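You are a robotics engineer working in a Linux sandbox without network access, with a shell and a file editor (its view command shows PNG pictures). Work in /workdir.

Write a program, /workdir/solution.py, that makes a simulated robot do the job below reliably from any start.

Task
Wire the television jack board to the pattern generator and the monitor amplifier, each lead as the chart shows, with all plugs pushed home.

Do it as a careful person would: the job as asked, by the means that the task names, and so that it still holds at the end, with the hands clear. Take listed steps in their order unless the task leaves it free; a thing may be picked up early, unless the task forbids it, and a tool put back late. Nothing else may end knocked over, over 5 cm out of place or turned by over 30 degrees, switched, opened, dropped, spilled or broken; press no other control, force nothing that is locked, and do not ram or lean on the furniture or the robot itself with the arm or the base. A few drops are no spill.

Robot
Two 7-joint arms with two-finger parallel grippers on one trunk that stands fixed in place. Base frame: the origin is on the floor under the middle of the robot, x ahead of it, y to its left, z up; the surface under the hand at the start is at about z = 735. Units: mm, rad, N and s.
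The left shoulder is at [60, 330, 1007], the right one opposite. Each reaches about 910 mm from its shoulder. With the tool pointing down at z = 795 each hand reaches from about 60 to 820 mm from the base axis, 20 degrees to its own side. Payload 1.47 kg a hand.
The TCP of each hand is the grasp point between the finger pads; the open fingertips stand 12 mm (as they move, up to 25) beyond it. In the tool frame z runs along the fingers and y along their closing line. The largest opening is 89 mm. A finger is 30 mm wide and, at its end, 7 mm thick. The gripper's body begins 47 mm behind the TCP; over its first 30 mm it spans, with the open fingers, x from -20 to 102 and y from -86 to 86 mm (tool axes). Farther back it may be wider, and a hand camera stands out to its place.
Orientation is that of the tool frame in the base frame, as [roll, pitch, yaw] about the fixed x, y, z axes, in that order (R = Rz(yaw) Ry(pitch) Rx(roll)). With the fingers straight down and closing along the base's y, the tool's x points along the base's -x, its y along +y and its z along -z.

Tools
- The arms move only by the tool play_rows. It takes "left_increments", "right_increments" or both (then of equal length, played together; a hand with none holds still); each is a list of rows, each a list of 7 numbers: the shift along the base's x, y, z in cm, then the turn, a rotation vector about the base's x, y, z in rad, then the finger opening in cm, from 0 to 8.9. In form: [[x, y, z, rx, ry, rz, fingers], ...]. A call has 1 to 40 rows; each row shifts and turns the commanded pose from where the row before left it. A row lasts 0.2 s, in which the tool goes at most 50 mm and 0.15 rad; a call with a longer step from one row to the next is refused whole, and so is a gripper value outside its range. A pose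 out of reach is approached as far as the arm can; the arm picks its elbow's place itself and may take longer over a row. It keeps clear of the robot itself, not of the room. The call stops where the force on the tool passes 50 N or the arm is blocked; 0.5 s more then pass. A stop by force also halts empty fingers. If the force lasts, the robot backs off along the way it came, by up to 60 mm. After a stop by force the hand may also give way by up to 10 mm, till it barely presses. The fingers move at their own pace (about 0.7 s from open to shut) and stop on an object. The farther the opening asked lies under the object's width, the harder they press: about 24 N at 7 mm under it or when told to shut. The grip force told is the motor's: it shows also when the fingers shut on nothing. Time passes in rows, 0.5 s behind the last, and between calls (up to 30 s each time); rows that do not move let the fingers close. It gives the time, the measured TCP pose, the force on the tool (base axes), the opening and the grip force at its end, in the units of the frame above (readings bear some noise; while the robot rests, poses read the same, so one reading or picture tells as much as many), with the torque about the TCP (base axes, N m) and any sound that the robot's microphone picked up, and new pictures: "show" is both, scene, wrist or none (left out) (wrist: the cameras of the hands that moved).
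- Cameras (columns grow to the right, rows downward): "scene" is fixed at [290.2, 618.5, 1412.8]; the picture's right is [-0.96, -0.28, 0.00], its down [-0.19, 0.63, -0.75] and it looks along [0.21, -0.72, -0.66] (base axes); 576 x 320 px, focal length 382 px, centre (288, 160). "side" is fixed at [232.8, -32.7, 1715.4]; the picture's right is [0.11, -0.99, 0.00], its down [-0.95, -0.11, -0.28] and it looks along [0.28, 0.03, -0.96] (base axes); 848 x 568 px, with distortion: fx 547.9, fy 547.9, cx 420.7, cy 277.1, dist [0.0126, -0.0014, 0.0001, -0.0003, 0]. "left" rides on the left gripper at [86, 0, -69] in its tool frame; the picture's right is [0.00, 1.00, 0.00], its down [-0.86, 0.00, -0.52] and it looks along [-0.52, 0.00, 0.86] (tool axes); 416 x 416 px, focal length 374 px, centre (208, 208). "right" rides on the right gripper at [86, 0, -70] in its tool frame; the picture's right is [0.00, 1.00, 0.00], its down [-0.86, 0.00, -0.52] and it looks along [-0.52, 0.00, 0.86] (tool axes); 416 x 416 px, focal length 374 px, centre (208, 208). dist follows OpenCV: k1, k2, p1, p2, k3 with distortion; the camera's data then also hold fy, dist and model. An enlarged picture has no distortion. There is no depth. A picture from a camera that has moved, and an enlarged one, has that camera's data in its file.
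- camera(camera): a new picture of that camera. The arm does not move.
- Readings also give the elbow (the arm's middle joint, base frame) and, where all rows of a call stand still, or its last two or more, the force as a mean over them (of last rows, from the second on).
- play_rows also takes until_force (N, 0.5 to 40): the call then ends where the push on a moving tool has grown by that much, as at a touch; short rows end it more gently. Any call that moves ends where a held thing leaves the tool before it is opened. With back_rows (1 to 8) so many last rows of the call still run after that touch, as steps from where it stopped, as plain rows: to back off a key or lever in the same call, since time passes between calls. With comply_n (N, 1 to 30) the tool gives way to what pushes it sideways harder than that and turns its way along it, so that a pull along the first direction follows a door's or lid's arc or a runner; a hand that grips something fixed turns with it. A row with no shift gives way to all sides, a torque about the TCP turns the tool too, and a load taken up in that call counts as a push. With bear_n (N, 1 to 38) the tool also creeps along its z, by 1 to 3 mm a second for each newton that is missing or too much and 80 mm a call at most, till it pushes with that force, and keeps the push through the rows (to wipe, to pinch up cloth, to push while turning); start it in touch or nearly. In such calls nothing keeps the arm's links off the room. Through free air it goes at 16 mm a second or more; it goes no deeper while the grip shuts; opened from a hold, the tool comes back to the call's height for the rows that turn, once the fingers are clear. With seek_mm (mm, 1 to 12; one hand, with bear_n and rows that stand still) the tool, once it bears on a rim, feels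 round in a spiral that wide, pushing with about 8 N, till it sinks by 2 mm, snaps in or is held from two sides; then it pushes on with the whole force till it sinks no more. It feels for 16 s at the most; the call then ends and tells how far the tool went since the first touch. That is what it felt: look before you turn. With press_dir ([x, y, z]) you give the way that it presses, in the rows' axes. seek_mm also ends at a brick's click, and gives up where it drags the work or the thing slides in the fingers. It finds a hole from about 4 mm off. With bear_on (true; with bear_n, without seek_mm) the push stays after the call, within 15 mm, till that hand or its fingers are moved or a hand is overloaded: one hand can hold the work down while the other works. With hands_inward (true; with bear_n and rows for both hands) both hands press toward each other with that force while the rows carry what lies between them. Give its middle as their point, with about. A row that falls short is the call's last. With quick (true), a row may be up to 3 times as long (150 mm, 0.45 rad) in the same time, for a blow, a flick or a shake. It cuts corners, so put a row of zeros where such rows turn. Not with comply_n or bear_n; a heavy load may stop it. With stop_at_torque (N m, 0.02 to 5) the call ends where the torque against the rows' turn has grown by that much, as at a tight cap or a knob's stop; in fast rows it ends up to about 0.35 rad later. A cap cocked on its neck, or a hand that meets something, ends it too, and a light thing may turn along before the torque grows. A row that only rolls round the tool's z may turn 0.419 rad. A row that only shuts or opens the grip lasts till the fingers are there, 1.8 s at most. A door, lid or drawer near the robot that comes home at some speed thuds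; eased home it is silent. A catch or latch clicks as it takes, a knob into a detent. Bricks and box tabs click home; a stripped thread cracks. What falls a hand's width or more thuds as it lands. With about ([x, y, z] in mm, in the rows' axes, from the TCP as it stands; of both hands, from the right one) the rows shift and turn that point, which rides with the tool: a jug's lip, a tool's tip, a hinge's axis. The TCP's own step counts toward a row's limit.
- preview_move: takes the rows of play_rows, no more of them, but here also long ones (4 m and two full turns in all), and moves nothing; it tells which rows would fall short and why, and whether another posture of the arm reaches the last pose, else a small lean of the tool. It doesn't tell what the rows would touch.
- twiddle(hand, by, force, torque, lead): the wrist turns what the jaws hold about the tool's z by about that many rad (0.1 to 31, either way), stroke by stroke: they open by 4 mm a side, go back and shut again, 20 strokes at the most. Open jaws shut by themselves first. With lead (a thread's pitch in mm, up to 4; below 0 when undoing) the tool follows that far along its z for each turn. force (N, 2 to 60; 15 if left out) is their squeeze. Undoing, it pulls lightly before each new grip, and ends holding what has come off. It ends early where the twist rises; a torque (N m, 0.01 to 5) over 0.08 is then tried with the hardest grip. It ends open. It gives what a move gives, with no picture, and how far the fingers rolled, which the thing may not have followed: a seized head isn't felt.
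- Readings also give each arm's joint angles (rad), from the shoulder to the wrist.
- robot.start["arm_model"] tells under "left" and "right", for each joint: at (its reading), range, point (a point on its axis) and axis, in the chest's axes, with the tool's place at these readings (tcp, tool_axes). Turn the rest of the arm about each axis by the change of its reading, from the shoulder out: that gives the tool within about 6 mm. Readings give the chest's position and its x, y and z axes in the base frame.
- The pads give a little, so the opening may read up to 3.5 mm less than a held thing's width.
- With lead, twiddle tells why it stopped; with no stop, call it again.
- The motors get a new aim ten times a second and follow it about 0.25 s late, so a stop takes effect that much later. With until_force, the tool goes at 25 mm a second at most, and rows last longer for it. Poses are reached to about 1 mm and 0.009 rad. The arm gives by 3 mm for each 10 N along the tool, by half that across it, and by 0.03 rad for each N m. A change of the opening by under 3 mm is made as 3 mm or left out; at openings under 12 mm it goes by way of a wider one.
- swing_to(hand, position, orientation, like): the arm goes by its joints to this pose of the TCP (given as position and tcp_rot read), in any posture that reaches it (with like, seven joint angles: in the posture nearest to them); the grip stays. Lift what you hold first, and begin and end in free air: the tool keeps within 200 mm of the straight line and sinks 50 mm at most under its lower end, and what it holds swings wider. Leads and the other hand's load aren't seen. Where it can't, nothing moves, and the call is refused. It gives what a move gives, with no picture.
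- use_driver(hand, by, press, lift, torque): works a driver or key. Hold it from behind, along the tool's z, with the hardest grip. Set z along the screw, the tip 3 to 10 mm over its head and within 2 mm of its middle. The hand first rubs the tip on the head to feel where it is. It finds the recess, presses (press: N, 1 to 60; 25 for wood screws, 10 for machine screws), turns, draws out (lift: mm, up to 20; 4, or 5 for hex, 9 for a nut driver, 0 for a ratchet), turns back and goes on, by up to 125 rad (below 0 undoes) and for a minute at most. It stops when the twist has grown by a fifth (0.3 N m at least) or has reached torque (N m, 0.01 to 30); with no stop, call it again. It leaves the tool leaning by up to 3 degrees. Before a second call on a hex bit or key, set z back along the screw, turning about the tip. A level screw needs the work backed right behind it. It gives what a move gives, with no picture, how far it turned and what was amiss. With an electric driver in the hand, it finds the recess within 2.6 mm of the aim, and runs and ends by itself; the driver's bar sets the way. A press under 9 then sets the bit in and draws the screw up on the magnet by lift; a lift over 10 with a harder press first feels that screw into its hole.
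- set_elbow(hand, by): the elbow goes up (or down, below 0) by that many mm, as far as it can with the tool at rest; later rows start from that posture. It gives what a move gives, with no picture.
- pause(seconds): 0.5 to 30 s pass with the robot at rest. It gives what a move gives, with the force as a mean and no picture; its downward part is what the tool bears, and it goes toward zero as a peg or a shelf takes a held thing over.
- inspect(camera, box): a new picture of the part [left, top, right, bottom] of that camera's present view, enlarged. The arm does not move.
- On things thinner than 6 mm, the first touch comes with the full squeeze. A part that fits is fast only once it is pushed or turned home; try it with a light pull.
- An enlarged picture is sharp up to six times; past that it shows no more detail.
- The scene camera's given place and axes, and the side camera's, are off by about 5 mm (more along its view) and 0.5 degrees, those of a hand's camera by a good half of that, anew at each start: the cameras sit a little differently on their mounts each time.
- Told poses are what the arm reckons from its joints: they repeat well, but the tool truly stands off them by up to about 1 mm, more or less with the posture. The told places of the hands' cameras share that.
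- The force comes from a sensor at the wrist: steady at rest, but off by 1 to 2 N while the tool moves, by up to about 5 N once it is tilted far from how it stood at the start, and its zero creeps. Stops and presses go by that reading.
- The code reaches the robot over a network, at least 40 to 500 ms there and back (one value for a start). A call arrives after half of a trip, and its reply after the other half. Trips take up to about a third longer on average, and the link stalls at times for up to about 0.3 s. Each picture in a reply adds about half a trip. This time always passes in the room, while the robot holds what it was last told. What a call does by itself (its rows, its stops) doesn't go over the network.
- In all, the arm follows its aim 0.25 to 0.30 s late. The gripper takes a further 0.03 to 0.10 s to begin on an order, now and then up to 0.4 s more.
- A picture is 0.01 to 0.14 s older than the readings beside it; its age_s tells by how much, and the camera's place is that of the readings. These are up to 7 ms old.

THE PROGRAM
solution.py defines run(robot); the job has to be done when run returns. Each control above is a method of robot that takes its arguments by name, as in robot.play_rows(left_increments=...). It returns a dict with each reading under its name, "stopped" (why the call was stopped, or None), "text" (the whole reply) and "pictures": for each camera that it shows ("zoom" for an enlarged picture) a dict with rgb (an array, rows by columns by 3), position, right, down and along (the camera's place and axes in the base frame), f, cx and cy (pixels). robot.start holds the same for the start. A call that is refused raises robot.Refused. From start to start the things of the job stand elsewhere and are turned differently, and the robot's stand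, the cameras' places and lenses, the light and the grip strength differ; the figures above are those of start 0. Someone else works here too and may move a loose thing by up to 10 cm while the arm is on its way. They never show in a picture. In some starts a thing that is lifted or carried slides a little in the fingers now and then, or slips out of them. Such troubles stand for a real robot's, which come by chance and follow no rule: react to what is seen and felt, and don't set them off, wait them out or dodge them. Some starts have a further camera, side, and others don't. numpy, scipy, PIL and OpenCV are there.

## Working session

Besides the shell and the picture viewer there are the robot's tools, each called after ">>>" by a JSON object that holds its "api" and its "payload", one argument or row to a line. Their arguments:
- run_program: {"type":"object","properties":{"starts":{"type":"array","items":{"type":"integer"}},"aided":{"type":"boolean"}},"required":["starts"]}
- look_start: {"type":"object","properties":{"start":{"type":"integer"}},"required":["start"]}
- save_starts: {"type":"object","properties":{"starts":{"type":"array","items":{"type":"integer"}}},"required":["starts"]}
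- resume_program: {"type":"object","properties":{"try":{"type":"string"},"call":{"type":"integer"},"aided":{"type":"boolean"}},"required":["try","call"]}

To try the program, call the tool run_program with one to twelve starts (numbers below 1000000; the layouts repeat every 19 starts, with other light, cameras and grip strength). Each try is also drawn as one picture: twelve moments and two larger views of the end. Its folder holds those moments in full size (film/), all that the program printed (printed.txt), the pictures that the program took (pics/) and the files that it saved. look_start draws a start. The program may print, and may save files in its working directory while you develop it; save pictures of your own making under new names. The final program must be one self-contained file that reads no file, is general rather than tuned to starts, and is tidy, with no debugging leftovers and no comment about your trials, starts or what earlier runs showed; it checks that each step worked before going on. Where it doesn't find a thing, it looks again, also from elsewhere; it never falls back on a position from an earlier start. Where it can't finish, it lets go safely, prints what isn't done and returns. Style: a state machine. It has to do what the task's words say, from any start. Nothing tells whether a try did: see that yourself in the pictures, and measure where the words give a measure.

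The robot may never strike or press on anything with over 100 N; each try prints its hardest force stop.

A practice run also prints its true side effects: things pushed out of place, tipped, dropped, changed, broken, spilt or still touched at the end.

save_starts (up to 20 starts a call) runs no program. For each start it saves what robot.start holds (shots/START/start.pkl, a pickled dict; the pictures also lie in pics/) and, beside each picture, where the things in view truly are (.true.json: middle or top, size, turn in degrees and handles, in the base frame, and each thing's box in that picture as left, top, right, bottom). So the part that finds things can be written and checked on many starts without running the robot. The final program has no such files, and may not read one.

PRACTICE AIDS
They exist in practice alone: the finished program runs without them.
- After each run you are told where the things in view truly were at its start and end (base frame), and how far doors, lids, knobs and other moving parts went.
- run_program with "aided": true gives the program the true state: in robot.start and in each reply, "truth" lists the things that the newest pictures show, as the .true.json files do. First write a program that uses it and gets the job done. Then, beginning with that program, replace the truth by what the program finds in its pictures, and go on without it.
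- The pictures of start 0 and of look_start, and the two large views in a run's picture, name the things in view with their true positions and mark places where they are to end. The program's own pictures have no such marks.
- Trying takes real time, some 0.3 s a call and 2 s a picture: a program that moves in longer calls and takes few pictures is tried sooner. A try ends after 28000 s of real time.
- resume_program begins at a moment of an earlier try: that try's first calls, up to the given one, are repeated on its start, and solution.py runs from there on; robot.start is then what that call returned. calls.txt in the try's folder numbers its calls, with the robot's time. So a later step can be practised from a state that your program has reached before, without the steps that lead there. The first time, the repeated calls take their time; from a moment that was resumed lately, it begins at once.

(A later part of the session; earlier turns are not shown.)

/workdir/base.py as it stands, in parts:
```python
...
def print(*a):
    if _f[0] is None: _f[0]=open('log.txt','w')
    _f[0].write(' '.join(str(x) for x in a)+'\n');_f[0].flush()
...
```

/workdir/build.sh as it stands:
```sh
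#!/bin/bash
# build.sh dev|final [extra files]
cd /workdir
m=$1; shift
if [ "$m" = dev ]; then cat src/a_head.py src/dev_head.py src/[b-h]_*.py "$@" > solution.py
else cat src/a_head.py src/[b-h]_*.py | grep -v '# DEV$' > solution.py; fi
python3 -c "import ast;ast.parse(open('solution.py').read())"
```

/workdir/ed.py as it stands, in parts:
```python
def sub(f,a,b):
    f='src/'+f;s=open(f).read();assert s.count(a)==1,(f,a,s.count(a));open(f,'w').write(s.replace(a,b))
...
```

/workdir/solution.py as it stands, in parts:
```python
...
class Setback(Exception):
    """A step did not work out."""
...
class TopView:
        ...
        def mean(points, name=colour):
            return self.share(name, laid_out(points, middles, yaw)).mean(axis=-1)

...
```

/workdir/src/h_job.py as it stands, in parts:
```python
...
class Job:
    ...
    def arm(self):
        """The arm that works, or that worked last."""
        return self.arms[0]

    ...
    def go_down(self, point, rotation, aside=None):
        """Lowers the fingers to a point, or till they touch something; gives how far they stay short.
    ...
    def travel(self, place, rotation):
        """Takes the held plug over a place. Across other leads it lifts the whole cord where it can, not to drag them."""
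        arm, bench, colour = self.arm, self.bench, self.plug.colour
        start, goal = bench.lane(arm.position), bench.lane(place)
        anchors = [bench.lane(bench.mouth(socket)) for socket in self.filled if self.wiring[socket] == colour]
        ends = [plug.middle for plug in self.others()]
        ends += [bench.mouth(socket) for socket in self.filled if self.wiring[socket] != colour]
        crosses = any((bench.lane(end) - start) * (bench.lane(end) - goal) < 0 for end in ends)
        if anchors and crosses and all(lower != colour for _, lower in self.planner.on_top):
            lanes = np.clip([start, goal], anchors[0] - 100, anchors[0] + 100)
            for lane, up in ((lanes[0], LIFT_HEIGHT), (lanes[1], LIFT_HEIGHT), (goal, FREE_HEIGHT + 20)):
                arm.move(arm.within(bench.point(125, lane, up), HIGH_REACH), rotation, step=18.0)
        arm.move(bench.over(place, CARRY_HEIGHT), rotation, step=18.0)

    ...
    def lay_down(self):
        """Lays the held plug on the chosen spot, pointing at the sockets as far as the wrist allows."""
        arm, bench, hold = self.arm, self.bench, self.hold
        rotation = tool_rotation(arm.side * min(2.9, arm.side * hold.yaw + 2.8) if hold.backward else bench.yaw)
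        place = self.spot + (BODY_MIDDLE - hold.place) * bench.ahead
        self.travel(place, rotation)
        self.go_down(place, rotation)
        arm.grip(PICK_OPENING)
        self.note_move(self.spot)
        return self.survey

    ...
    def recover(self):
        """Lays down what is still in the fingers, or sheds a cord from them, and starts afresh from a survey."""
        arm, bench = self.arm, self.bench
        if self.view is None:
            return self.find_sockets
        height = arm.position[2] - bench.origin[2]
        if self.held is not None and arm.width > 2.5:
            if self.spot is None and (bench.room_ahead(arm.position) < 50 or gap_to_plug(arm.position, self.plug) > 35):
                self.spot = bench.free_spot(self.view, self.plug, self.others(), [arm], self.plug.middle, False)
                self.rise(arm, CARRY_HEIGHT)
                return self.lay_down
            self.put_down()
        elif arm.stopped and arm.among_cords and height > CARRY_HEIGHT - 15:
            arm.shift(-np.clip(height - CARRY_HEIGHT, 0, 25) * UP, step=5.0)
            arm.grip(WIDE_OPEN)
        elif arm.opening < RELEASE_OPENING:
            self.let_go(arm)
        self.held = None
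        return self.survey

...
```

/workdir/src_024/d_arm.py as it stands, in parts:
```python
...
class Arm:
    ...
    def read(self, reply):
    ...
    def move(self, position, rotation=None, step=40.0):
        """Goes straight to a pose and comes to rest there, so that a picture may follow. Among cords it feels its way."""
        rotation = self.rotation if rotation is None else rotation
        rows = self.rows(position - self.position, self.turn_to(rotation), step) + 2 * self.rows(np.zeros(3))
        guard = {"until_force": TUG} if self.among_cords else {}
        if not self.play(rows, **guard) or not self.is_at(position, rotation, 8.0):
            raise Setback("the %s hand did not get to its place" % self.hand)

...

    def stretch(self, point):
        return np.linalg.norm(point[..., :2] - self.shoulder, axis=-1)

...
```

```bash
cd /workdir && cat src/c_see.py src/e_chart.py
```

```text
# ---------------------------------------------------------------- sockets

class SocketRow:
    """Three sockets side by side. middle is the mouth of the middle one, yaw the way that a plug goes in."""

    def __init__(self, middle, yaw, pitch, rings, panel_shade=0.0):
        self.middle, self.yaw, self.pitch = np.array(middle, float), float(yaw), pitch
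        self.rings, self.panel_shade = rings, panel_shade

    def mouth(self, slot):
        return self.middle + slot * self.pitch * left_of(self.yaw)

    def outline(self, values, picture):
        return join([socket_outline(values[:3] + slot * self.pitch * left_of(values[3]), heading(values[3]),
                                    picture.origin) for slot in (-1, 0, 1)])

    def fitted(self, pictures, reach, depths=(0.0,), turns=(0.0,)):
        """This row fitted to pictures, and how well it fits. The first picture is searched for it."""
        ray = unit(self.middle - pictures[0].origin)
        starts = [np.append(self.middle + depth * ray, self.yaw + turn) for depth in depths for turn in turns]
        trials = [(best_shift(pictures[0], self.outline(start, pictures[0]), reach), start) for start in starts]
        (shift, _), start = max(trials, key=lambda trial: trial[0][1])
        values, quality = fit_edges(self.outline, start + np.append(shift, 0.0), [8, 8, 8, 0.1], pictures,
                                    [1.5, 1.0, 0.7, 0.5, 0.3])
        return SocketRow(values[:3], values[3], self.pitch, self.rings, self.panel_shade), quality

    def flange_colour(self, picture, slot, radius=6.6):
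        points = ring(self.mouth(slot) + SOCKET_LENGTH * heading(self.yaw), heading(self.yaw), radius,
                      np.linspace(-1.5, 1.5, 15))[0]
        return np.median(picture.sample(picture.project(points)), axis=0) + 6.0


def ring_colour(rgb):
    red, blue = np.log(rgb[0] / rgb[1]), np.log(rgb[2] / rgb[1])
    return "red" if red > 0.65 else "yellow" if blue < -0.65 else "white"


def round_spots(picture, image):
    """Places at the sockets' level where an image has a lone spot of a flange's size."""
    scale = picture.scale(picture.on_level(picture.size / 2, ROUGH_SOCKET_Z))
    strength = cv2.GaussianBlur(np.clip(image / np.median(picture.rgb), 0, 2), (0, 0), 3.5 * scale)
    peaks = (strength == cv2.dilate(strength, np.ones((13, 13), np.uint8))) & (strength > 0.12)
    spots = []
    for row, column in np.argwhere(peaks):
        place = picture.on_level((column, row), ROUGH_SOCKET_Z)
        around = ring(place, heading(0.0), 16.0, np.linspace(0, 2 * np.pi, 24, endpoint=False))[0]
        if picture.sample(picture.project(around), strength).max() < 0.75 * strength[row, column]:
            spots.append(place)
    return spots


def guess_socket_rows(picture):
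    """Rows that a wide picture suggests: a red, a yellow and a white spot in line at a socket's pitch."""
    red, green, blue = picture.rgb.transpose(2, 0, 1)
    reds = round_spots(picture, red - 1.3 * np.maximum(green, blue))
    yellows = round_spots(picture, np.minimum(red, green) - 1.2 * blue)
    rows = []
    for red_spot, yellow_spot in itertools.product(reds, yellows):
        for white_spot in ((red_spot + yellow_spot) / 2, 2 * red_spot - yellow_spot, 2 * yellow_spot - red_spot):
            spots = sorted(zip((red_spot, yellow_spot, white_spot), ("red", "yellow", "white")), key=lambda s: s[0][1])
            span = spots[2][0] - spots[0][0]
            yaw, pitch = np.arctan2(-span[0], span[1]), np.linalg.norm(span) / 2
            white, yellow = picture.sample(picture.project([white_spot, yellow_spot])) + 6.0
            if 23 < pitch < 38 and abs(yaw) < 0.7 and ring_colour(white) == "white" and white[1] > 0.7 * yellow[1]:
                rings = {colour: slot for slot, (_, colour) in zip((-1, 0, 1), spots)}
                rows.append(SocketRow(spots[1][0] - 6.0 * heading(yaw), yaw, pitch, rings))
    return rows


def confirm_socket_row(guess, picture):
    """The guessed row fitted to an enlarged picture, or None where that shows no such sockets."""
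    fits = []
    for pitch in (BOARD_PITCH, BOX_PITCH):
        middle = picture.origin + (guess.middle - picture.origin) * pitch / guess.pitch
        depths = np.linalg.norm(middle - picture.origin) * np.linspace(-0.06, 0.06, 5)
        row = SocketRow(middle, guess.yaw, pitch, guess.rings)
        row, _ = row.fitted([picture], 8.0, depths, np.linspace(-0.12, 0.12, 5))
        fits.append(row.fitted([picture], 2.0))
    row, quality = max(fits, key=lambda fit: fit[1])
    log('row', guess.middle, guess.pitch, '->', row.middle, row.yaw, row.pitch, [round(f[1], 2) for f in fits])  # DEV
    if quality < 0.45 or any(ring_colour(row.flange_colour(picture, slot)) != name for name, slot in row.rings.items()):
        return None
    white = row.rings["white"]
    row.panel_shade = row.flange_colour(picture, white, 11.0)[1] / row.flange_colour(picture, white)[1]
    return row


def name_socket_rows(rows):
    """Tells the rows apart: the board has the two close-set ones, inputs on the left; the generator is the pale box."""
    board = sorted((row for row in rows if row.pitch == BOARD_PITCH), key=lambda row: -row.middle[1])
    boxes = sorted((row for row in rows if row.pitch == BOX_PITCH), key=lambda row: -row.panel_shade)
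    if len(board) != 2 or len(boxes) != 2:
        return None
    return {"GENERATOR": boxes[0], "AV IN": board[0], "AV OUT": board[1], "MONITOR": boxes[1]}


# ---------------------------------------------------------------- leads on the mat

class Plug:
    """A plug by the middle of its body and the way that it points."""

    def __init__(self, colour, middle, yaw, pitch=0.0, score=0.0):
        self.colour, self.middle, self.yaw = colour, np.array(middle, float), wrap(float(yaw))
        self.pitch, self.score = float(pitch), score

    def at(self, place):
        return self.middle + (BODY_MIDDLE - place) * heading(self.yaw, self.pitch)


def patch(along, across):
    """Sample points on both sides of an axis."""
    return np.array([(a, side * b) for a in along for b in across for side in (-1, 1)], float)


def laid_out(points, middle, yaw):
    """Sample points (along, across) placed at one or many middles."""
    return np.asarray(middle)[..., None, :2] + points @ np.array([heading(yaw)[:2], left_of(yaw)[:2]])


class TopView:
    """A level from above at a millimetre a cell: how much of each cell has each lead's colour."""

    BODY = patch(range(-8, 9, 4), (1.5, 4.2))
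    BOOT = np.vstack([patch((-13, -17), (2.5,)), patch((-21,), (1.2,))])
    CORD = patch((-28, -33), (0.3,))
    BESIDE = np.vstack([patch(range(-8, 9, 8), (9.5,)), patch((-18, -23), (6.8,)), patch((-29,), (5.5,))])
    SHELL = patch((13, 17), (2.0,))
    AHEAD = patch((23, 28, 33), (1.2,))

    def __init__(self, pictures, centre, half):
        self.corner = centre[:2] - half
        x, y = np.meshgrid(*(self.corner[k] + np.arange(2 * half[k]) for k in (0, 1)))
        self.cells = np.stack([x, y, np.full_like(x, centre[2])], axis=-1)
        self.shares = {name: np.zeros(x.shape, np.float32) for name in LEADS + ("mat",)}
        nearest = np.full(x.shape, np.inf)
        for picture in pictures:
            pixels = picture.project(self.cells)
            column, row = np.moveaxis(pixels / picture.size - 0.5, -1, 0)
            behind_fingers = (row > 0.1) & (np.abs(column) > 0.25)
            seen = picture.inside(pixels) & ~behind_fingers
            blur = max(0.6, 0.5 * picture.scale(centre))
            shares = self.classify(picture.sample(pixels, cv2.GaussianBlur(picture.rgb, (0, 0), blur)), seen)
            distance = np.where(seen, np.abs(pixels - picture.size / 2).max(axis=-1), np.inf)
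            for name, share in shares.items():
                self.shares[name][distance < nearest] = share[distance < nearest]
            nearest = np.minimum(nearest, distance)
        self.shares["lead"] = sum(self.shares[name] for name in LEADS)

    @staticmethod
    def classify(rgb, seen):
        logs = np.log(rgb + 6.0)
        hue, light = logs[..., ::2] - logs[..., 1:2], logs[..., 1]
        mat = seen & (np.abs(hue - [-0.15, -0.2]).max(axis=-1) < 0.16)
        if mat.sum() < 200:
            return {}
        hue = hue - np.median(hue[mat], axis=0)
        mat = (seen & (np.linalg.norm(hue, axis=-1) < 0.08)).astype(np.float32)
        weight = cv2.blur(mat, (61, 61)) + 1e-4
        hue = hue - cv2.blur(hue * mat[..., None], (61, 61)) / weight[..., None]
        light = light - (cv2.blur(light * mat, (61, 61)) + 1e-4 * np.median(light[seen])) / weight
        known = np.array(list(HUES.values()))
        kind = np.argmax(hue @ unit(known).T, axis=-1)
        amount = (hue * known[kind]).sum(axis=-1) / (known[kind] ** 2).sum(axis=-1)
        shares = {name: (kind == k) * np.clip((amount - 0.25) / 0.4, 0, 1) for k, name in enumerate(HUES)}
        neutral = shares["grey"] * (amount < 2.5) * (light > -1.0)
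        shares["white"] = neutral * np.clip((light - 0.08) / 0.12, 0, 1)
        shares["grey"] = neutral - shares["white"]
        shares["mat"] = 1 - sum(shares.values()) - (light <= -1.0)
        del shares["wood"]
        return shares

    def share(self, name, points):
        grid = (points - self.corner).astype(np.float32)
        values = cv2.remap(self.shares[name], grid.reshape(-1, grid.shape[-2], 2), None, cv2.INTER_LINEAR)
        return values.reshape(grid.shape[:-1])

    def plug_score(self, colour, middles, yaw):
        def mean(points, name=colour):
            return self.share(name, laid_out(points, middles, yaw)).mean(axis=-1)

        def filled(points):
            return 0.6 * mean(points) + 0.4 * mean(points, "lead")

        shell = 0.1 * (mean(self.SHELL, "lead") - 1) if colour == "grey" else -0.25 * mean(self.SHELL)
        return (0.65 * filled(self.BODY) + 0.25 * filled(self.BOOT) + 0.1 * filled(self.CORD)
                - 0.6 * mean(self.BESIDE) - 0.25 * mean(self.AHEAD) + shell)

    def plugs(self, colour, allowed=np.any, least_score=0.55):
        """The plugs of a colour whose middles lie where allowed(point) holds, the clearest first."""
        thick = cv2.GaussianBlur(self.shares[colour], (0, 0), 4.0)
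        peaks = (thick == cv2.dilate(thick, np.ones((13, 13), np.uint8))) & (thick > 0.45)
        shifts = np.array(list(itertools.product(np.arange(-10.5, 11, 1.5), repeat=2)))
        found = []
        for peak in self.cells[peaks]:
            if not allowed(peak):
                continue
            yaws = np.arange(-np.pi, np.pi, np.pi / 30)
            scores = np.array([self.plug_score(colour, peak[:2] + shifts, yaw) for yaw in yaws])
            turn, shift = np.unravel_index(np.argmax(scores), scores.shape)
            found.append(Plug(colour, peak + np.append(shifts[shift], 0.0), yaws[turn], score=scores.max()))
        plugs = []
        for plug in sorted(found, key=lambda plug: -plug.score):
            if plug.score > least_score and all(gap_to_plug(plug.middle, other) > 9 for other in plugs):
                plugs.append(plug)
        return plugs

    def follow_cord(self, plug, length):
        """Goes along the cord behind a plug; yields how far it is, the point, and the yaw that leads to the plug."""
        point, yaw = plug.at(PLUG_LENGTH), plug.yaw
        behind, turns = patch((-3, -6, -9, -13), (0.6,)), np.linspace(-0.45, 0.45, 13)
        for place in np.arange(PLUG_LENGTH + 4, length, 4):
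            shares = np.array([self.share(plug.colour, laid_out(behind, point, yaw + turn)).mean() for turn in turns])
            if shares.max() < 0.2:
                return
            yaw += turns[np.argmax(shares - 0.3 * np.abs(turns))]
            point = point - 4 * heading(yaw)
            yield place, point, yaw

    def clutter(self, points, colour):
        """How much of the leads other than one there is at some points."""
        return self.share("lead", points) - self.share(colour, points)


def gap_to_segment(points, a, b):
    """Distance seen from above."""
    offset, span = np.asarray(points)[..., :2] - a[:2], b[:2] - a[:2]
    share = np.clip(offset @ span / (span @ span), 0, 1)
    return np.linalg.norm(offset - share[..., None] * span, axis=-1)


def gap_to_plug(points, plug):
    return gap_to_segment(points, plug.at(0.0), plug.at(PLUG_LENGTH))


def plug_pose_outline(values, picture):
    axis = heading(values[3], values[4])
    return plug_outline(values[:3] + BODY_MIDDLE * axis, axis, picture.origin)


def triangulate(pictures, points):
    """Where the rays from the cameras through one point for each come nearest."""
    rays = [unit(point - picture.origin) for picture, point in zip(pictures, points)]
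    across = [1.002 * np.eye(3) - np.outer(ray, ray) for ray in rays]
    return np.linalg.solve(sum(across), sum(matrix @ point for matrix, point in zip(across, points)))


def fit_lying_plug(plug, pictures, level):
    """A plug that was seen from above, fitted to close pictures from two sides, and how well it fits.

    It may rest on cords, raised and pitched. If not, its height is the known level, which is the more exact.
    """
    sightings = [min(TopView([picture], np.append(plug.middle[:2], level), (70, 70)).plugs(plug.colour),
                     key=lambda seen: np.linalg.norm(seen.middle - plug.middle), default=plug) for picture in pictures]
    guesses = [(plug.middle, plug.yaw, 0.0)] + list(itertools.product(
        [triangulate(pictures, [seen.middle for seen in sightings])],
        [sightings[0].yaw + wrap(sightings[1].yaw - sightings[0].yaw) / 2], np.arange(-0.6, 0.4, 0.15)))
    fits = []
    for middle, yaw, pitch in guesses:
        start = np.append(middle, [yaw, pitch])
        start[:3] = triangulate(pictures, [middle + best_shift(picture, plug_pose_outline(start, picture), 6.0)[0]
                                           for picture in pictures])
        fits.append(fit_edges(plug_pose_outline, start, [3, 3, 3, 0.1, 0.1], pictures, [1.5, 1.0, 0.7, 0.5, 0.35]))
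    log('   fits', np.array([f[1] for f in fits]), np.array([f[0][4] for f in fits]))  # DEV
    values, quality = max(fits, key=lambda fit: fit[1])
    if values[2] < level + 1.5:
        eye = np.mean([picture.origin for picture in pictures], axis=0)
        values[:3] = eye + (values[:3] - eye) * (level - eye[2]) / (values[2] - eye[2])
    return Plug(plug.colour, values[:3], values[3], values[4]), quality


def fit_held_plug(front, picture):
    """Where the front of a gripped plug is in the tool frame, how far the plug is pitched, and how well it fits."""
    def outline(values, view):
        return plug_outline(values[:3], FINGERS_DOWN @ heading(0.0, values[3]), view.origin, gripped=True)

    fits = []
    for pitch in np.arange(-0.25, 0.31, 0.05):
        start = np.append(front + best_shift(picture, outline(np.append(front, pitch), picture), 4.0)[0], pitch)
        fits.append(fit_edges(outline, start, [0.1, 0.1, 0.1, 0.02], [picture], [0.8, 0.5, 0.4]))
    values, quality = max(fits, key=lambda fit: fit[1])
    log('held', front, '->', values[:3], values[3] * 57.3, quality)  # DEV
    return values[:3], values[3], quality


def fit_socket(mouth, yaw, picture, trusted, reaches, filled=False):
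    """A socket's mouth by its upper part, which shows over a held or a seated plug, and how well it fits.

    One picture gives no depth, so the mouth keeps its place along the trusted direction.
    """
    def outline(values, view):
        points, tangents, seen = socket_outline(values, heading(yaw), view.origin)
        ahead, left, up = np.array([heading(yaw), left_of(yaw), UP]) @ (points - values).T
        return points, tangents, seen & (up > -2.0) & (ahead > 1.0 if filled else np.abs(left) < 5.5)

    def along_ray(point):
        ray = point - picture.origin
        return point + ray * ((mouth - point) @ trusted) / (ray @ trusted)

    starts = [along_ray(mouth + best_shift(picture, outline(mouth, picture), reach)[0]) for reach in reaches]
    seen_at, quality = max((fit_edges(outline, start, [0.1, 0.1, 0.1], [picture], [0.5, 0.3]) for start in starts),
                           key=lambda fit: fit[1])
    return along_ray(seen_at), quality


def fit_seated_plug(mouth, yaw, picture):
    """How deep a plug's shell is on a socket, and how well a plug fits there."""
    def outline(values, view):
        return plug_outline(values[:3], heading(*values[3:]), view.origin)

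    fits = []
    for depth in np.arange(-2.2, HOME_DEPTH + 1, 1.2):
        start = np.append(mouth + depth * heading(yaw), [yaw, 0.0])
        start[:3] += best_shift(picture, outline(start, picture), 1.6)[0]
        fits.append(fit_edges(outline, start, [0.1, 0.1, 0.1, 0.015, 0.015], [picture], [0.8, 0.5, 0.35]))
    values, quality = max(fits, key=lambda fit: fit[1])
    log('seated', values[3:] * 57.3)  # DEV
    return (picture.on_level(picture.project(values[:3]), mouth[2]) - mouth) @ heading(yaw), quality


# ---------------------------------------------------------------- the chart

class Chart:
    """The chart's card as seen square on, at about a millimetre a cell.

    Each of its lines names two sockets, with a label in the lead's colour between them.
    """

    HALF_WIDTH, HALF_HEIGHT = 280, 170
    LABEL_HUES = {name: unit(np.subtract(HUES[name], HUES["grey"])) for name in ("yellow", "red", "green", "blue")}

    def __init__(self, pictures, centre, yaw):
        right, down = np.meshgrid(*(np.arange(-half, half) for half in (self.HALF_WIDTH, self.HALF_HEIGHT)))
        cells = centre - right[..., None] * left_of(yaw) - down[..., None] * heading(yaw, CHART_SLOPE)
        rgb = np.zeros(cells.shape, np.float32)
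        for picture in pictures:
            pixels = picture.project(cells)
            rgb = np.where(picture.inside(pixels)[..., None], picture.sample(pixels, picture.rgb), rgb)
        logs = np.log(cv2.GaussianBlur(rgb, (0, 0), 0.6) + 6.0)
        paper = cv2.morphologyEx(logs.max(axis=-1), cv2.MORPH_CLOSE, np.ones((15, 15), np.uint8))
        pale = paper > np.percentile(paper, 80) - 0.35
        self.ink = (paper - logs.max(axis=-1)) * pale
        hue = logs[..., ::2] - logs[..., 1:2]
        self.hue = hue - np.median(hue[pale], axis=0)
        self.label_column = self.find_labels()
        self.middle = cells[self.HALF_HEIGHT, self.label_column]
        self.rgb = rgb  # DEV

    def find_labels(self):
        """The column of cells along which the coloured labels stand one over the other."""
        amounts = []
        for hue in self.LABEL_HUES.values():
            coloured = self.hue @ hue > np.maximum(0.3, 0.9 * np.linalg.norm(self.hue, axis=-1))
            amounts.append(gaussian_filter1d(coloured.sum(axis=0) + 0.01, 25.0, mode="constant"))
        return int(np.clip(np.argmax(np.prod(amounts, axis=0)), 50, 2 * self.HALF_WIDTH - 50))

    def texts(self):
        """The pieces of text beside the labels: the row of each one's label, and its ink."""
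        marks = (self.ink > 0.2).astype(np.uint8)
        pieces = cv2.connectedComponents(marks)[1]
        marks[np.isin(pieces, pieces[:, self.label_column - 48:self.label_column + 48])] = 0
        _, pieces, boxes, _ = cv2.connectedComponentsWithStats(cv2.dilate(marks, np.ones((1, 15), np.uint8)))
        texts = []
        for number, (_, top, width, height, _) in enumerate(boxes):
            if 6 < height < 30 and 65 < width < 210 and top > 15:
                rows, columns = np.nonzero(pieces == number)
                slope, row = np.polyfit(columns - self.label_column, rows, 1)
                level = np.array([[1, 0, 0], [-slope, 1, slope * columns.mean()]])
                texts.append((int(row), cv2.warpAffine(self.ink * (pieces == number), level, marks.shape[::-1])))
        return texts

    def label_scores(self, row):
        """How much the label in a row is like each of the leads."""
        area = np.s_[max(row - 10, 0):row + 11, self.label_column - 45:self.label_column + 46]
        scores = {name: self.hue[area].mean(axis=(0, 1)) @ hue for name, hue in self.LABEL_HUES.items()}
        scores.update(white=0.0, grey=0.3 * self.ink[area].mean())
        log('label', row, np.array([scores[name] for name in LEADS]))  # DEV
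        return [scores[name] for name in LEADS]

    def wiring(self):
        """The lead that belongs in each socket, or None where the card cannot be read beyond doubt."""
        texts = self.texts()
        if len(texts) < len(SOCKETS):
            return None
        shapes, names = [word_shape(ink) for _, ink in texts], [lettering(" ".join(socket)) for socket in SOCKETS]
        likeness = np.array([[word_likeness(shape, name) for shape in shapes] for name in names])
        _, matches = linear_sum_assignment(likeness, maximize=True)
        rows = np.array([texts[match][0] for match in matches])
        leads = linear_sum_assignment([2 * self.label_scores(row) for row in rows], maximize=True)[1] % len(LEADS)
        log('chart', len(texts), likeness[:, matches].diagonal(), likeness[:, matches].diagonal() - np.sort(likeness[:, matches], axis=0)[-2], max(np.ptp(rows[leads == lead]) for lead in leads))  # DEV
        if likeness[:, matches].diagonal().min() < 0.3 or any(np.ptp(rows[leads == lead]) > 18 for lead in leads):
            return None
        return {socket: LEADS[lead] for socket, lead in zip(SOCKETS, leads)}


def word_shape(ink):
    """A level text's ink, cut to its outline and brought to one size."""
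    rows = np.flatnonzero(ink.mean(axis=1) > 0.45 * ink.mean(axis=1).max())
    ink = ink[rows[0]:rows[-1] + 1]
    columns = np.flatnonzero(ink.max(axis=0) > 0.3 * ink.max())
    return cv2.resize(ink[:, columns[0]:columns[-1] + 1], (96, 12), interpolation=cv2.INTER_AREA)


def lettering(text):
    """The shape of a text in bold capitals."""
    image = Image.new("L", (600, 80))
    ImageDraw.Draw(image).text((10, 10), text, fill=255, font=ImageFont.load_default(48), stroke_width=1)
    return word_shape(np.asarray(image, np.float32))


def word_likeness(seen, name):
    """Compares two shapes stretch by stretch, each with some play; the last letter counts most."""
    seen, name = (cv2.GaussianBlur(np.pad(shape, margin), (0, 0), 0.9)
                  for shape, margin in ((seen, ((1, 1), (4, 4))), (name, 0)))
    stretches = [(start, start + 24) for start in range(0, 73, 12)] + [(80, 96), (86, 96)]
    return np.mean([cv2.matchTemplate(seen[:, a:b + 8], name[:, a:b], cv2.TM_CCOEFF_NORMED).max() for a, b in stretches])
```

```bash
cd /workdir && cat src/f_bench.py src/dev_head.py ed.py; awk 'length>120 && !/# DEV$/ {print FILENAME": "FNR": "length}' src/[a-h]_*.py
```

```text
# ---------------------------------------------------------------- the bench and the order of work

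Plan = collections.namedtuple("Plan", "cost moves lanes on_top")
# A way to take a lead: how far behind the plug's front, and whether the hand faces the other way than the plug.
Hold = collections.namedtuple("Hold", "arm place backward point yaw cost")


class Planner:
    """Orders the work so that cords neither hang over waiting plugs nor hook round each other.

    It reckons with lanes, the places across the bench, of the leads' ends: plugs on the mat and filled sockets.
    on_top holds the pairs of leads of which the first has been laid across the second.
    """

    def __init__(self, wiring, socket_lanes):
        self.wiring, self.socket_lanes, self.on_top = wiring, socket_lanes, frozenset()
        self.final_spans = self.spans(socket_lanes)

    def spans(self, lanes):
        spans = collections.defaultdict(list)
        for end, lane in lanes.items():
            spans[self.wiring.get(end) or end.colour].append(lane)
        return spans

    def cover(self, lane, sockets, spans=None):
        """How much the cords, which veer toward their other ends, hang over a lane on their way down from sockets."""
        total = 0.0
        for socket in sockets:
            span, start = (spans or self.final_spans)[self.wiring[socket]], self.socket_lanes[socket]
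            veer = 0.3 * (sum(span) / len(span) - start)
            total += min(max(24 + abs(veer) - abs(lane - start - veer), 0.0) / 15, 1.0)
        return total

    def start(self, plugs, filled):
        return Plan(0.0, (), {**plugs, **{socket: self.socket_lanes[socket] for socket in filled}}, self.on_top)

    def move(self, plan, plug, socket, lane):
        """A plan with one more move: a plug into a socket, or (with None for it) to another lane on the mat."""
        spans, lanes, on_top = self.spans(plan.lanes), dict(plan.lanes), set(plan.on_top)
        start = lanes.pop(plug)
        cost = 3 * self.cover(start, lanes.keys() & self.wiring.keys(), spans) + (socket is None)
        cost += sum(((lanes[end] - lane) / 260) ** 6 for end in lanes
                    if end not in self.wiring and end.colour == plug.colour)
        for colour, span in spans.items():
            crossed = sum((other - start) * (other - lane) < 0 for other in span) if colour != plug.colour else 0
            cost += 0.6 * (crossed > 0 and min(span) < start < max(span))
            if crossed == 1:
                cost += 4.0 * ((colour, plug.colour) in on_top)
                on_top.add((plug.colour, colour))
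        lanes[socket or plug] = lane
        return Plan(plan.cost + cost, plan.moves + ((plug, socket, lane),), lanes, frozenset(on_top))

    def fillings(self, plan, plug, socket):
        """The plans that go on to fill a socket: at once, or after laying aside a plug that its cord would cover."""
        direct = self.move(plan, plug, socket, self.socket_lanes[socket])
        yield direct
        spans, filled = self.spans(direct.lanes), direct.lanes.keys() & self.wiring.keys()
        waiting = {end: lane for end, lane in plan.lanes.items() if end not in self.wiring}
        for other, start in waiting.items():
            if other is not plug and self.cover(start, [socket], spans) > 0.3:
                free = [lane for lane in start + np.arange(-96, 97, 8) if self.cover(lane, filled, spans) < 0.05
                        and all(abs(lane - waiting[end]) > 34 for end in waiting if end is not other)]
                if free:
                    lane = min(free, key=lambda lane: abs(lane - start) / 100 + self.cover(lane, SOCKETS))
                    yield self.move(self.move(plan, other, None, lane), plug, socket, self.socket_lanes[socket])

    def outlook(self, plan):
        spans, filled = self.spans(plan.lanes), plan.lanes.keys() & self.wiring.keys()
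        return plan.cost + 2 * sum(self.cover(plan.lanes[plug], filled, spans) for plug in plan.lanes.keys() - filled)

    def best_plan(self, plugs, filled):
        """A beam search over the orders in which the plugs, given with their lanes, can fill the empty sockets."""
        plans = [self.start(plugs, filled)]
        for _ in plugs:
            longer = []
            for plan, (socket, lane) in itertools.product(plans, self.socket_lanes.items()):
                ends = [plug for plug in plugs if plug in plan.lanes and plug.colour == self.wiring[socket]]
                if ends and socket not in plan.lanes:
                    longer += self.fillings(plan, min(ends, key=lambda plug: abs(plan.lanes[plug] - lane)), socket)
            cheapest = {}
            for plan in sorted(longer, key=lambda plan: plan.cost):
                cheapest.setdefault((frozenset(plan.lanes.items()), plan.on_top), plan)
            plans = sorted(cheapest.values(), key=self.outlook)[:60]
        return plans[0]


class Bench:
    """Where the sockets are, which of them are filled (and by which arm), and what room that leaves on the mat."""

    FINGERS = patch((-16, -8, 0, 8, 16), (10, 17))
    GRASP = patch(range(-16, 17, 2), range(1, 16, 2))
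    GRIPPER = patch((-102, 20), (60,))
    ROOM = patch(range(-32, 29, 4), range(1, 28, 2))

    def __init__(self, rows, filled):
        self.rows, self.filled = rows, filled
        self.yaw = np.mean([row.yaw for row in rows.values()])
        self.ahead, self.left = heading(self.yaw), left_of(self.yaw)
        self.origin = np.mean([row.middle for row in rows.values()], axis=0) - SOCKET_HEIGHT * UP

    def point(self, back, left, up):
        return self.origin - back * self.ahead + left * self.left + up * UP

    def over(self, point, up):
        return np.array([point[0], point[1], self.origin[2] + up])

    def room_ahead(self, points):
        """How far points lie before the foremost sockets."""
        return min(row.middle @ self.ahead for row in self.rows.values()) - points[..., :2] @ self.ahead[:2]

    def slot(self, socket):
        return self.rows[socket[0]].rings[RING_COLOURS[socket[1]]]

    def mouth(self, socket):
        return self.rows[socket[0]].mouth(self.slot(socket))

    def overhang(self, points, socket):
        """How much the cord from a socket would be in the way of picking up a plug there, from 0 to 4."""
        gap = gap_to_segment(points, self.mouth(socket), self.mouth(socket) - 140 * self.ahead)
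        return np.clip((30 - gap) / 10, 0, 2) ** 2

    def hand_fits(self, point, yaw):
        """Whether the hand can go down to the mat there without meeting the boxes or the plugs that are in."""
        fingers, gripper = laid_out(self.FINGERS, point, yaw), laid_out(self.GRIPPER, point, yaw)
        seated = [Plug(None, self.mouth(socket) - (BODY_MIDDLE - HOME_DEPTH) * self.ahead, self.yaw)
                  for socket in self.filled]
        return (self.room_ahead(gripper).min() > -3 and self.room_ahead(fingers).min() > 12
                and all(gap_to_plug(fingers, plug).min() > 11 for plug in seated))

    def holds(self, view, plug, others, arms):
        """Yields the ways to take a plug: as it is needed for plugging, elsewhere on its body, or by its cord."""
        body = [(place, plug.at(place), plug.yaw) for place in (GRIP_PLACE, 6.0, 15.0, 31.0, 38.0)]
        for place, point, yaw in body + list(view.follow_cord(plug, 140))[4::2]:
            fingers, grasp = laid_out(self.FINGERS, point, yaw), laid_out(self.GRASP, point, yaw)
            cost = abs(place - GRIP_PLACE) / 50 + 6 * sum(gap_to_plug(fingers, other).min() < 7 for other in others)
            cost += 40 * np.mean(view.clutter(grasp, plug.colour) * (self.room_ahead(grasp) > ARCH_LENGTH))
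            cost += 1.5 * (place != GRIP_PLACE) + 2 * (place > PLUG_LENGTH)
            for arm, backward in itertools.product(arms, (False, True)):
                hand_yaw = wrap(yaw + np.pi * backward)
                if arm.stretch(point) < ARM_REACH and arm.can_turn(hand_yaw) and self.hand_fits(point, hand_yaw):
                    yield Hold(arm, place, backward, point, hand_yaw, cost + 2 * backward)

    def way_in(self, arches, hold, colour):
        """How far to the side of a hold the shut fingers come down between the cords that arch from the sockets."""
        def cost(aside):
            strips = [laid_out(self.GRASP * [1, width], hold.point + aside, hold.yaw) for width in (0.6, 1.0, 1.5)]
            return sum(arches.clutter(strip, colour).mean() for strip in strips) + np.linalg.norm(aside) / 700

        arch_near = any(abs((self.mouth(socket) - hold.point) @ self.left) < 90 for socket in self.filled)
        asides = [shift * self.left for shift in (range(-24, 25, 3) if arch_near else [0])]
        return min((aside for aside in asides if self.hand_fits(hold.point + aside, hold.yaw)
                    and hold.arm.stretch(hold.point + aside) < ARM_REACH), key=cost)

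    def lane(self, point):
        return float((point - self.origin) @ self.left)

    def free_spot(self, view, plug, others, arms, goal, backward):
        """A place on the mat for a plug: bare, in reach of the arms, clear of cords to come, and near the goal."""
        spots = np.array([self.point(back, left, LYING_HEIGHT) for back in range(126 if backward else 66, 200, 12)
                          for left in range(-340, 341, 4)])
        room = laid_out(self.ROOM, spots, self.yaw)
        cost = 20 * (1 - view.share("mat", room) - 0.8 * view.share(plug.colour, room)).mean(axis=1)
        cost += sum(self.overhang(spots, socket) for socket in self.filled)
        cost += sum(10.0 * (gap_to_plug(room, other).min(axis=1) < 7) for other in others)
        cost += sum(100.0 * (arm.stretch(spots) > ARM_REACH - 15) for arm in arms)
        return spots[np.argmin(cost + np.linalg.norm(spots - goal, axis=1) / 40)]
import pickle as _pk, time as _time
np.set_printoptions(precision=2, suppress=True, linewidth=200)
_D = {'f': None, 'n': 0, 'truth': None}
def log(*a):
    if _D['f'] is None: _D['f'] = open('log.txt', 'w')
    _D['f'].write(' '.join('%.2f' % x if isinstance(x, float) else str(x) for x in a) + '\n'); _D['f'].flush()
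def keep(arm, data, reply=None):
    d = {k: v for k, v in data.items() if k != 'rgb'}
    d['png'] = cv2.imencode('.png', np.asarray(data['rgb']))[1]
    d['fix'] = arm.mount_error.copy(); d['hand'] = arm.hand; d['opening'] = arm.width
    d['truth'] = _D['truth'] = (reply or {}).get('truth')
    _pk.dump(d, open('p%03d.pkl' % _D['n'], 'wb')); log('   pic', _D['n']); _D['n'] += 1
def sub(f,a,b):
    f='src/'+f;s=open(f).read();assert s.count(a)==1,(f,a,s.count(a));open(f,'w').write(s.replace(a,b))
def between(f,a,b,new):
    f='src/'+f;s=open(f).read();i=s.index(a);j=s.index(b,i) if b else len(s);open(f,'w').write(s[:i]+new+s[j:])
src/d_arm.py: 58: 122
src/e_chart.py: 98: 121
src/h_job.py: 313: 122
```

```bash
cd /workdir && cp -r src src_025 && PYTHONPATH=. python3 - <<'E'
from ed import *
sub('d_arm.py','"""Goes straight to a pose and comes to rest there, so that a picture may follow. Among cords it feels its way."""','"""Goes straight to a pose and comes to rest, so that a picture may follow. Among cords it feels its way."""')
sub('h_job.py','"""Takes the held plug over a place. Across other leads it lifts the whole cord where it can, not to drag them."""','"""Takes the held plug over a place. Across other leads it lifts the whole cord, so as not to drag them."""')
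sub('e_chart.py','''    return np.mean([cv2.matchTemplate(seen[:, a:b + 8], name[:, a:b], cv2.TM_CCOEFF_NORMED).max() for a, b in stretches])''','''    return np.mean([cv2.matchTemplate(seen[:, a:b + 8], name[:, a:b], cv2.TM_CCOEFF_NORMED).max()
                    for a, b in stretches])''')
sub('h_job.py','''        self.travel(place, rotation)
        self.go_down(place, rotation)
''','''        self.travel(place, rotation)
        if arm.is_empty():
            raise Setback("the plug slipped out")
        self.go_down(place, rotation)
''')
sub('h_job.py','if self.held is not None and arm.width > 2.5:','if self.held is not None and not arm.is_empty():')
sub('d_arm.py','''    def stretch(self, point):''','''    def is_empty(self):
        return self.width < 2.5

    def stretch(self, point):''')
E
./build.sh final; awk 'length>120 {print FILENAME": "FNR": "length}' solution.py; grep -n -i -E 'log\(|keep\(|DEV|pickle|open\(|truth|start [0-9]|trial' solution.py | grep -v np.log; python3 - <<'E'
import ast,collections
t=ast.parse(open('/workdir/solution.py').read())
st=collections.Counter();ld=collections.Counter()
for n in ast.walk(t):
    if isinstance(n,ast.Name): (ld if isinstance(n.ctx,ast.Load) else st)[n.id]+=1
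    elif isinstance(n,ast.Attribute): (ld if isinstance(n.ctx,ast.Load) else st)[n.attr]+=1
    elif isinstance(n,(ast.FunctionDef,ast.ClassDef)): st[n.name]+=1
    elif isinstance(n,ast.alias): st[n.asname or n.name]+=1
print('never loaded:',[k for k in st if not ld[k]])
for f in ast.walk(t):
    if isinstance(f,ast.FunctionDef):
        s={n.id for n in ast.walk(f) if isinstance(n,ast.Name) and isinstance(n.ctx,ast.Store)}|{a.arg for a in f.args.args}
        l={n.id for n in ast.walk(f) if isinstance(n,ast.Name) and isinstance(n.ctx,ast.Load)}
        u=s-l-{'_','self'}
        if u: print(f.name,u)
E
wc solution.py; head -12 solution.py
```

```text
42:# Hue of each lead against the mat, as log(red / green) and log(blue / green). White is a bright grey.
47:DEVICES = ("GENERATOR", "AV IN", "AV OUT", "MONITOR")
48:SOCKETS = tuple(itertools.product(DEVICES, RING_COLOURS))
181:        def misfit(trial):
182:            return np.concatenate([((picture.project(outline(trial, picture)[0]) - edge[0]) * edge[1]).sum(axis=1)
270:        trials = [(best_shift(pictures[0], self.outline(start, pictures[0]), reach), start) for start in starts]
271:        (shift, _), start = max(trials, key=lambda trial: trial[0][1])
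691:                trials = [(best_shift(whole, (points + depth * whole.axes[2], tangents, seen), 9.0), depth)
693:                (shift, _), depth = max(trials, key=lambda trial: trial[0][1])
1054:        return {device: self.bench.rows[device] for device, _ in self.filled}
1102:            arm.socket_rows = {device: row for device, row in arm.socket_rows.items() if device in self.wired_rows()}
1103:            for device, row in sorted(self.bench.rows.items(), key=lambda item: -arm.stretch(item[1].middle)):
1105:                if arm.stretch(place) > ARM_REACH or device in self.wired_rows():
1115:                arm.socket_rows[device] = rows[device] = row
never loaded: ['__init__', '_']
 1486  8679 75830 solution.py
import collections
import itertools

import cv2
import numpy as np
from PIL import Image, ImageDraw, ImageFont
from scipy.ndimage import gaussian_filter1d
from scipy.optimize import linear_sum_assignment
from scipy.spatial.transform import Rotation

UP = np.array([0.0, 0.0, 1.0])
FINGERS_DOWN = np.diag([-1.0, 1.0, -1.0])
```

```bash
cd /workdir && sed -i 's/\btrials\b/matches/g; s/lambda trial: trial\[0\]\[1\]/lambda match: match[0][1]/; s/def misfit(trial)/def misfit(guess)/; s/outline(trial, picture)/outline(guess, picture)/' src/[a-h]_*.py && python3 - <<'E'
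f='/workdir/src/a_head.py';s=open(f).read()
open(f,'w').write('''"""Wires the television jack board to the pattern generator and the monitor amplifier as the chart shows.

The hand cameras find the sockets, read the chart and find the leads. Job, at the end, is the state machine.
"""
'''+s)
E
./build.sh final; grep -n -i trial solution.py; awk 'length>120 {print FILENAME": "FNR": "length}' solution.py; python3 -c "import solution"
```

```text
(no output)
```

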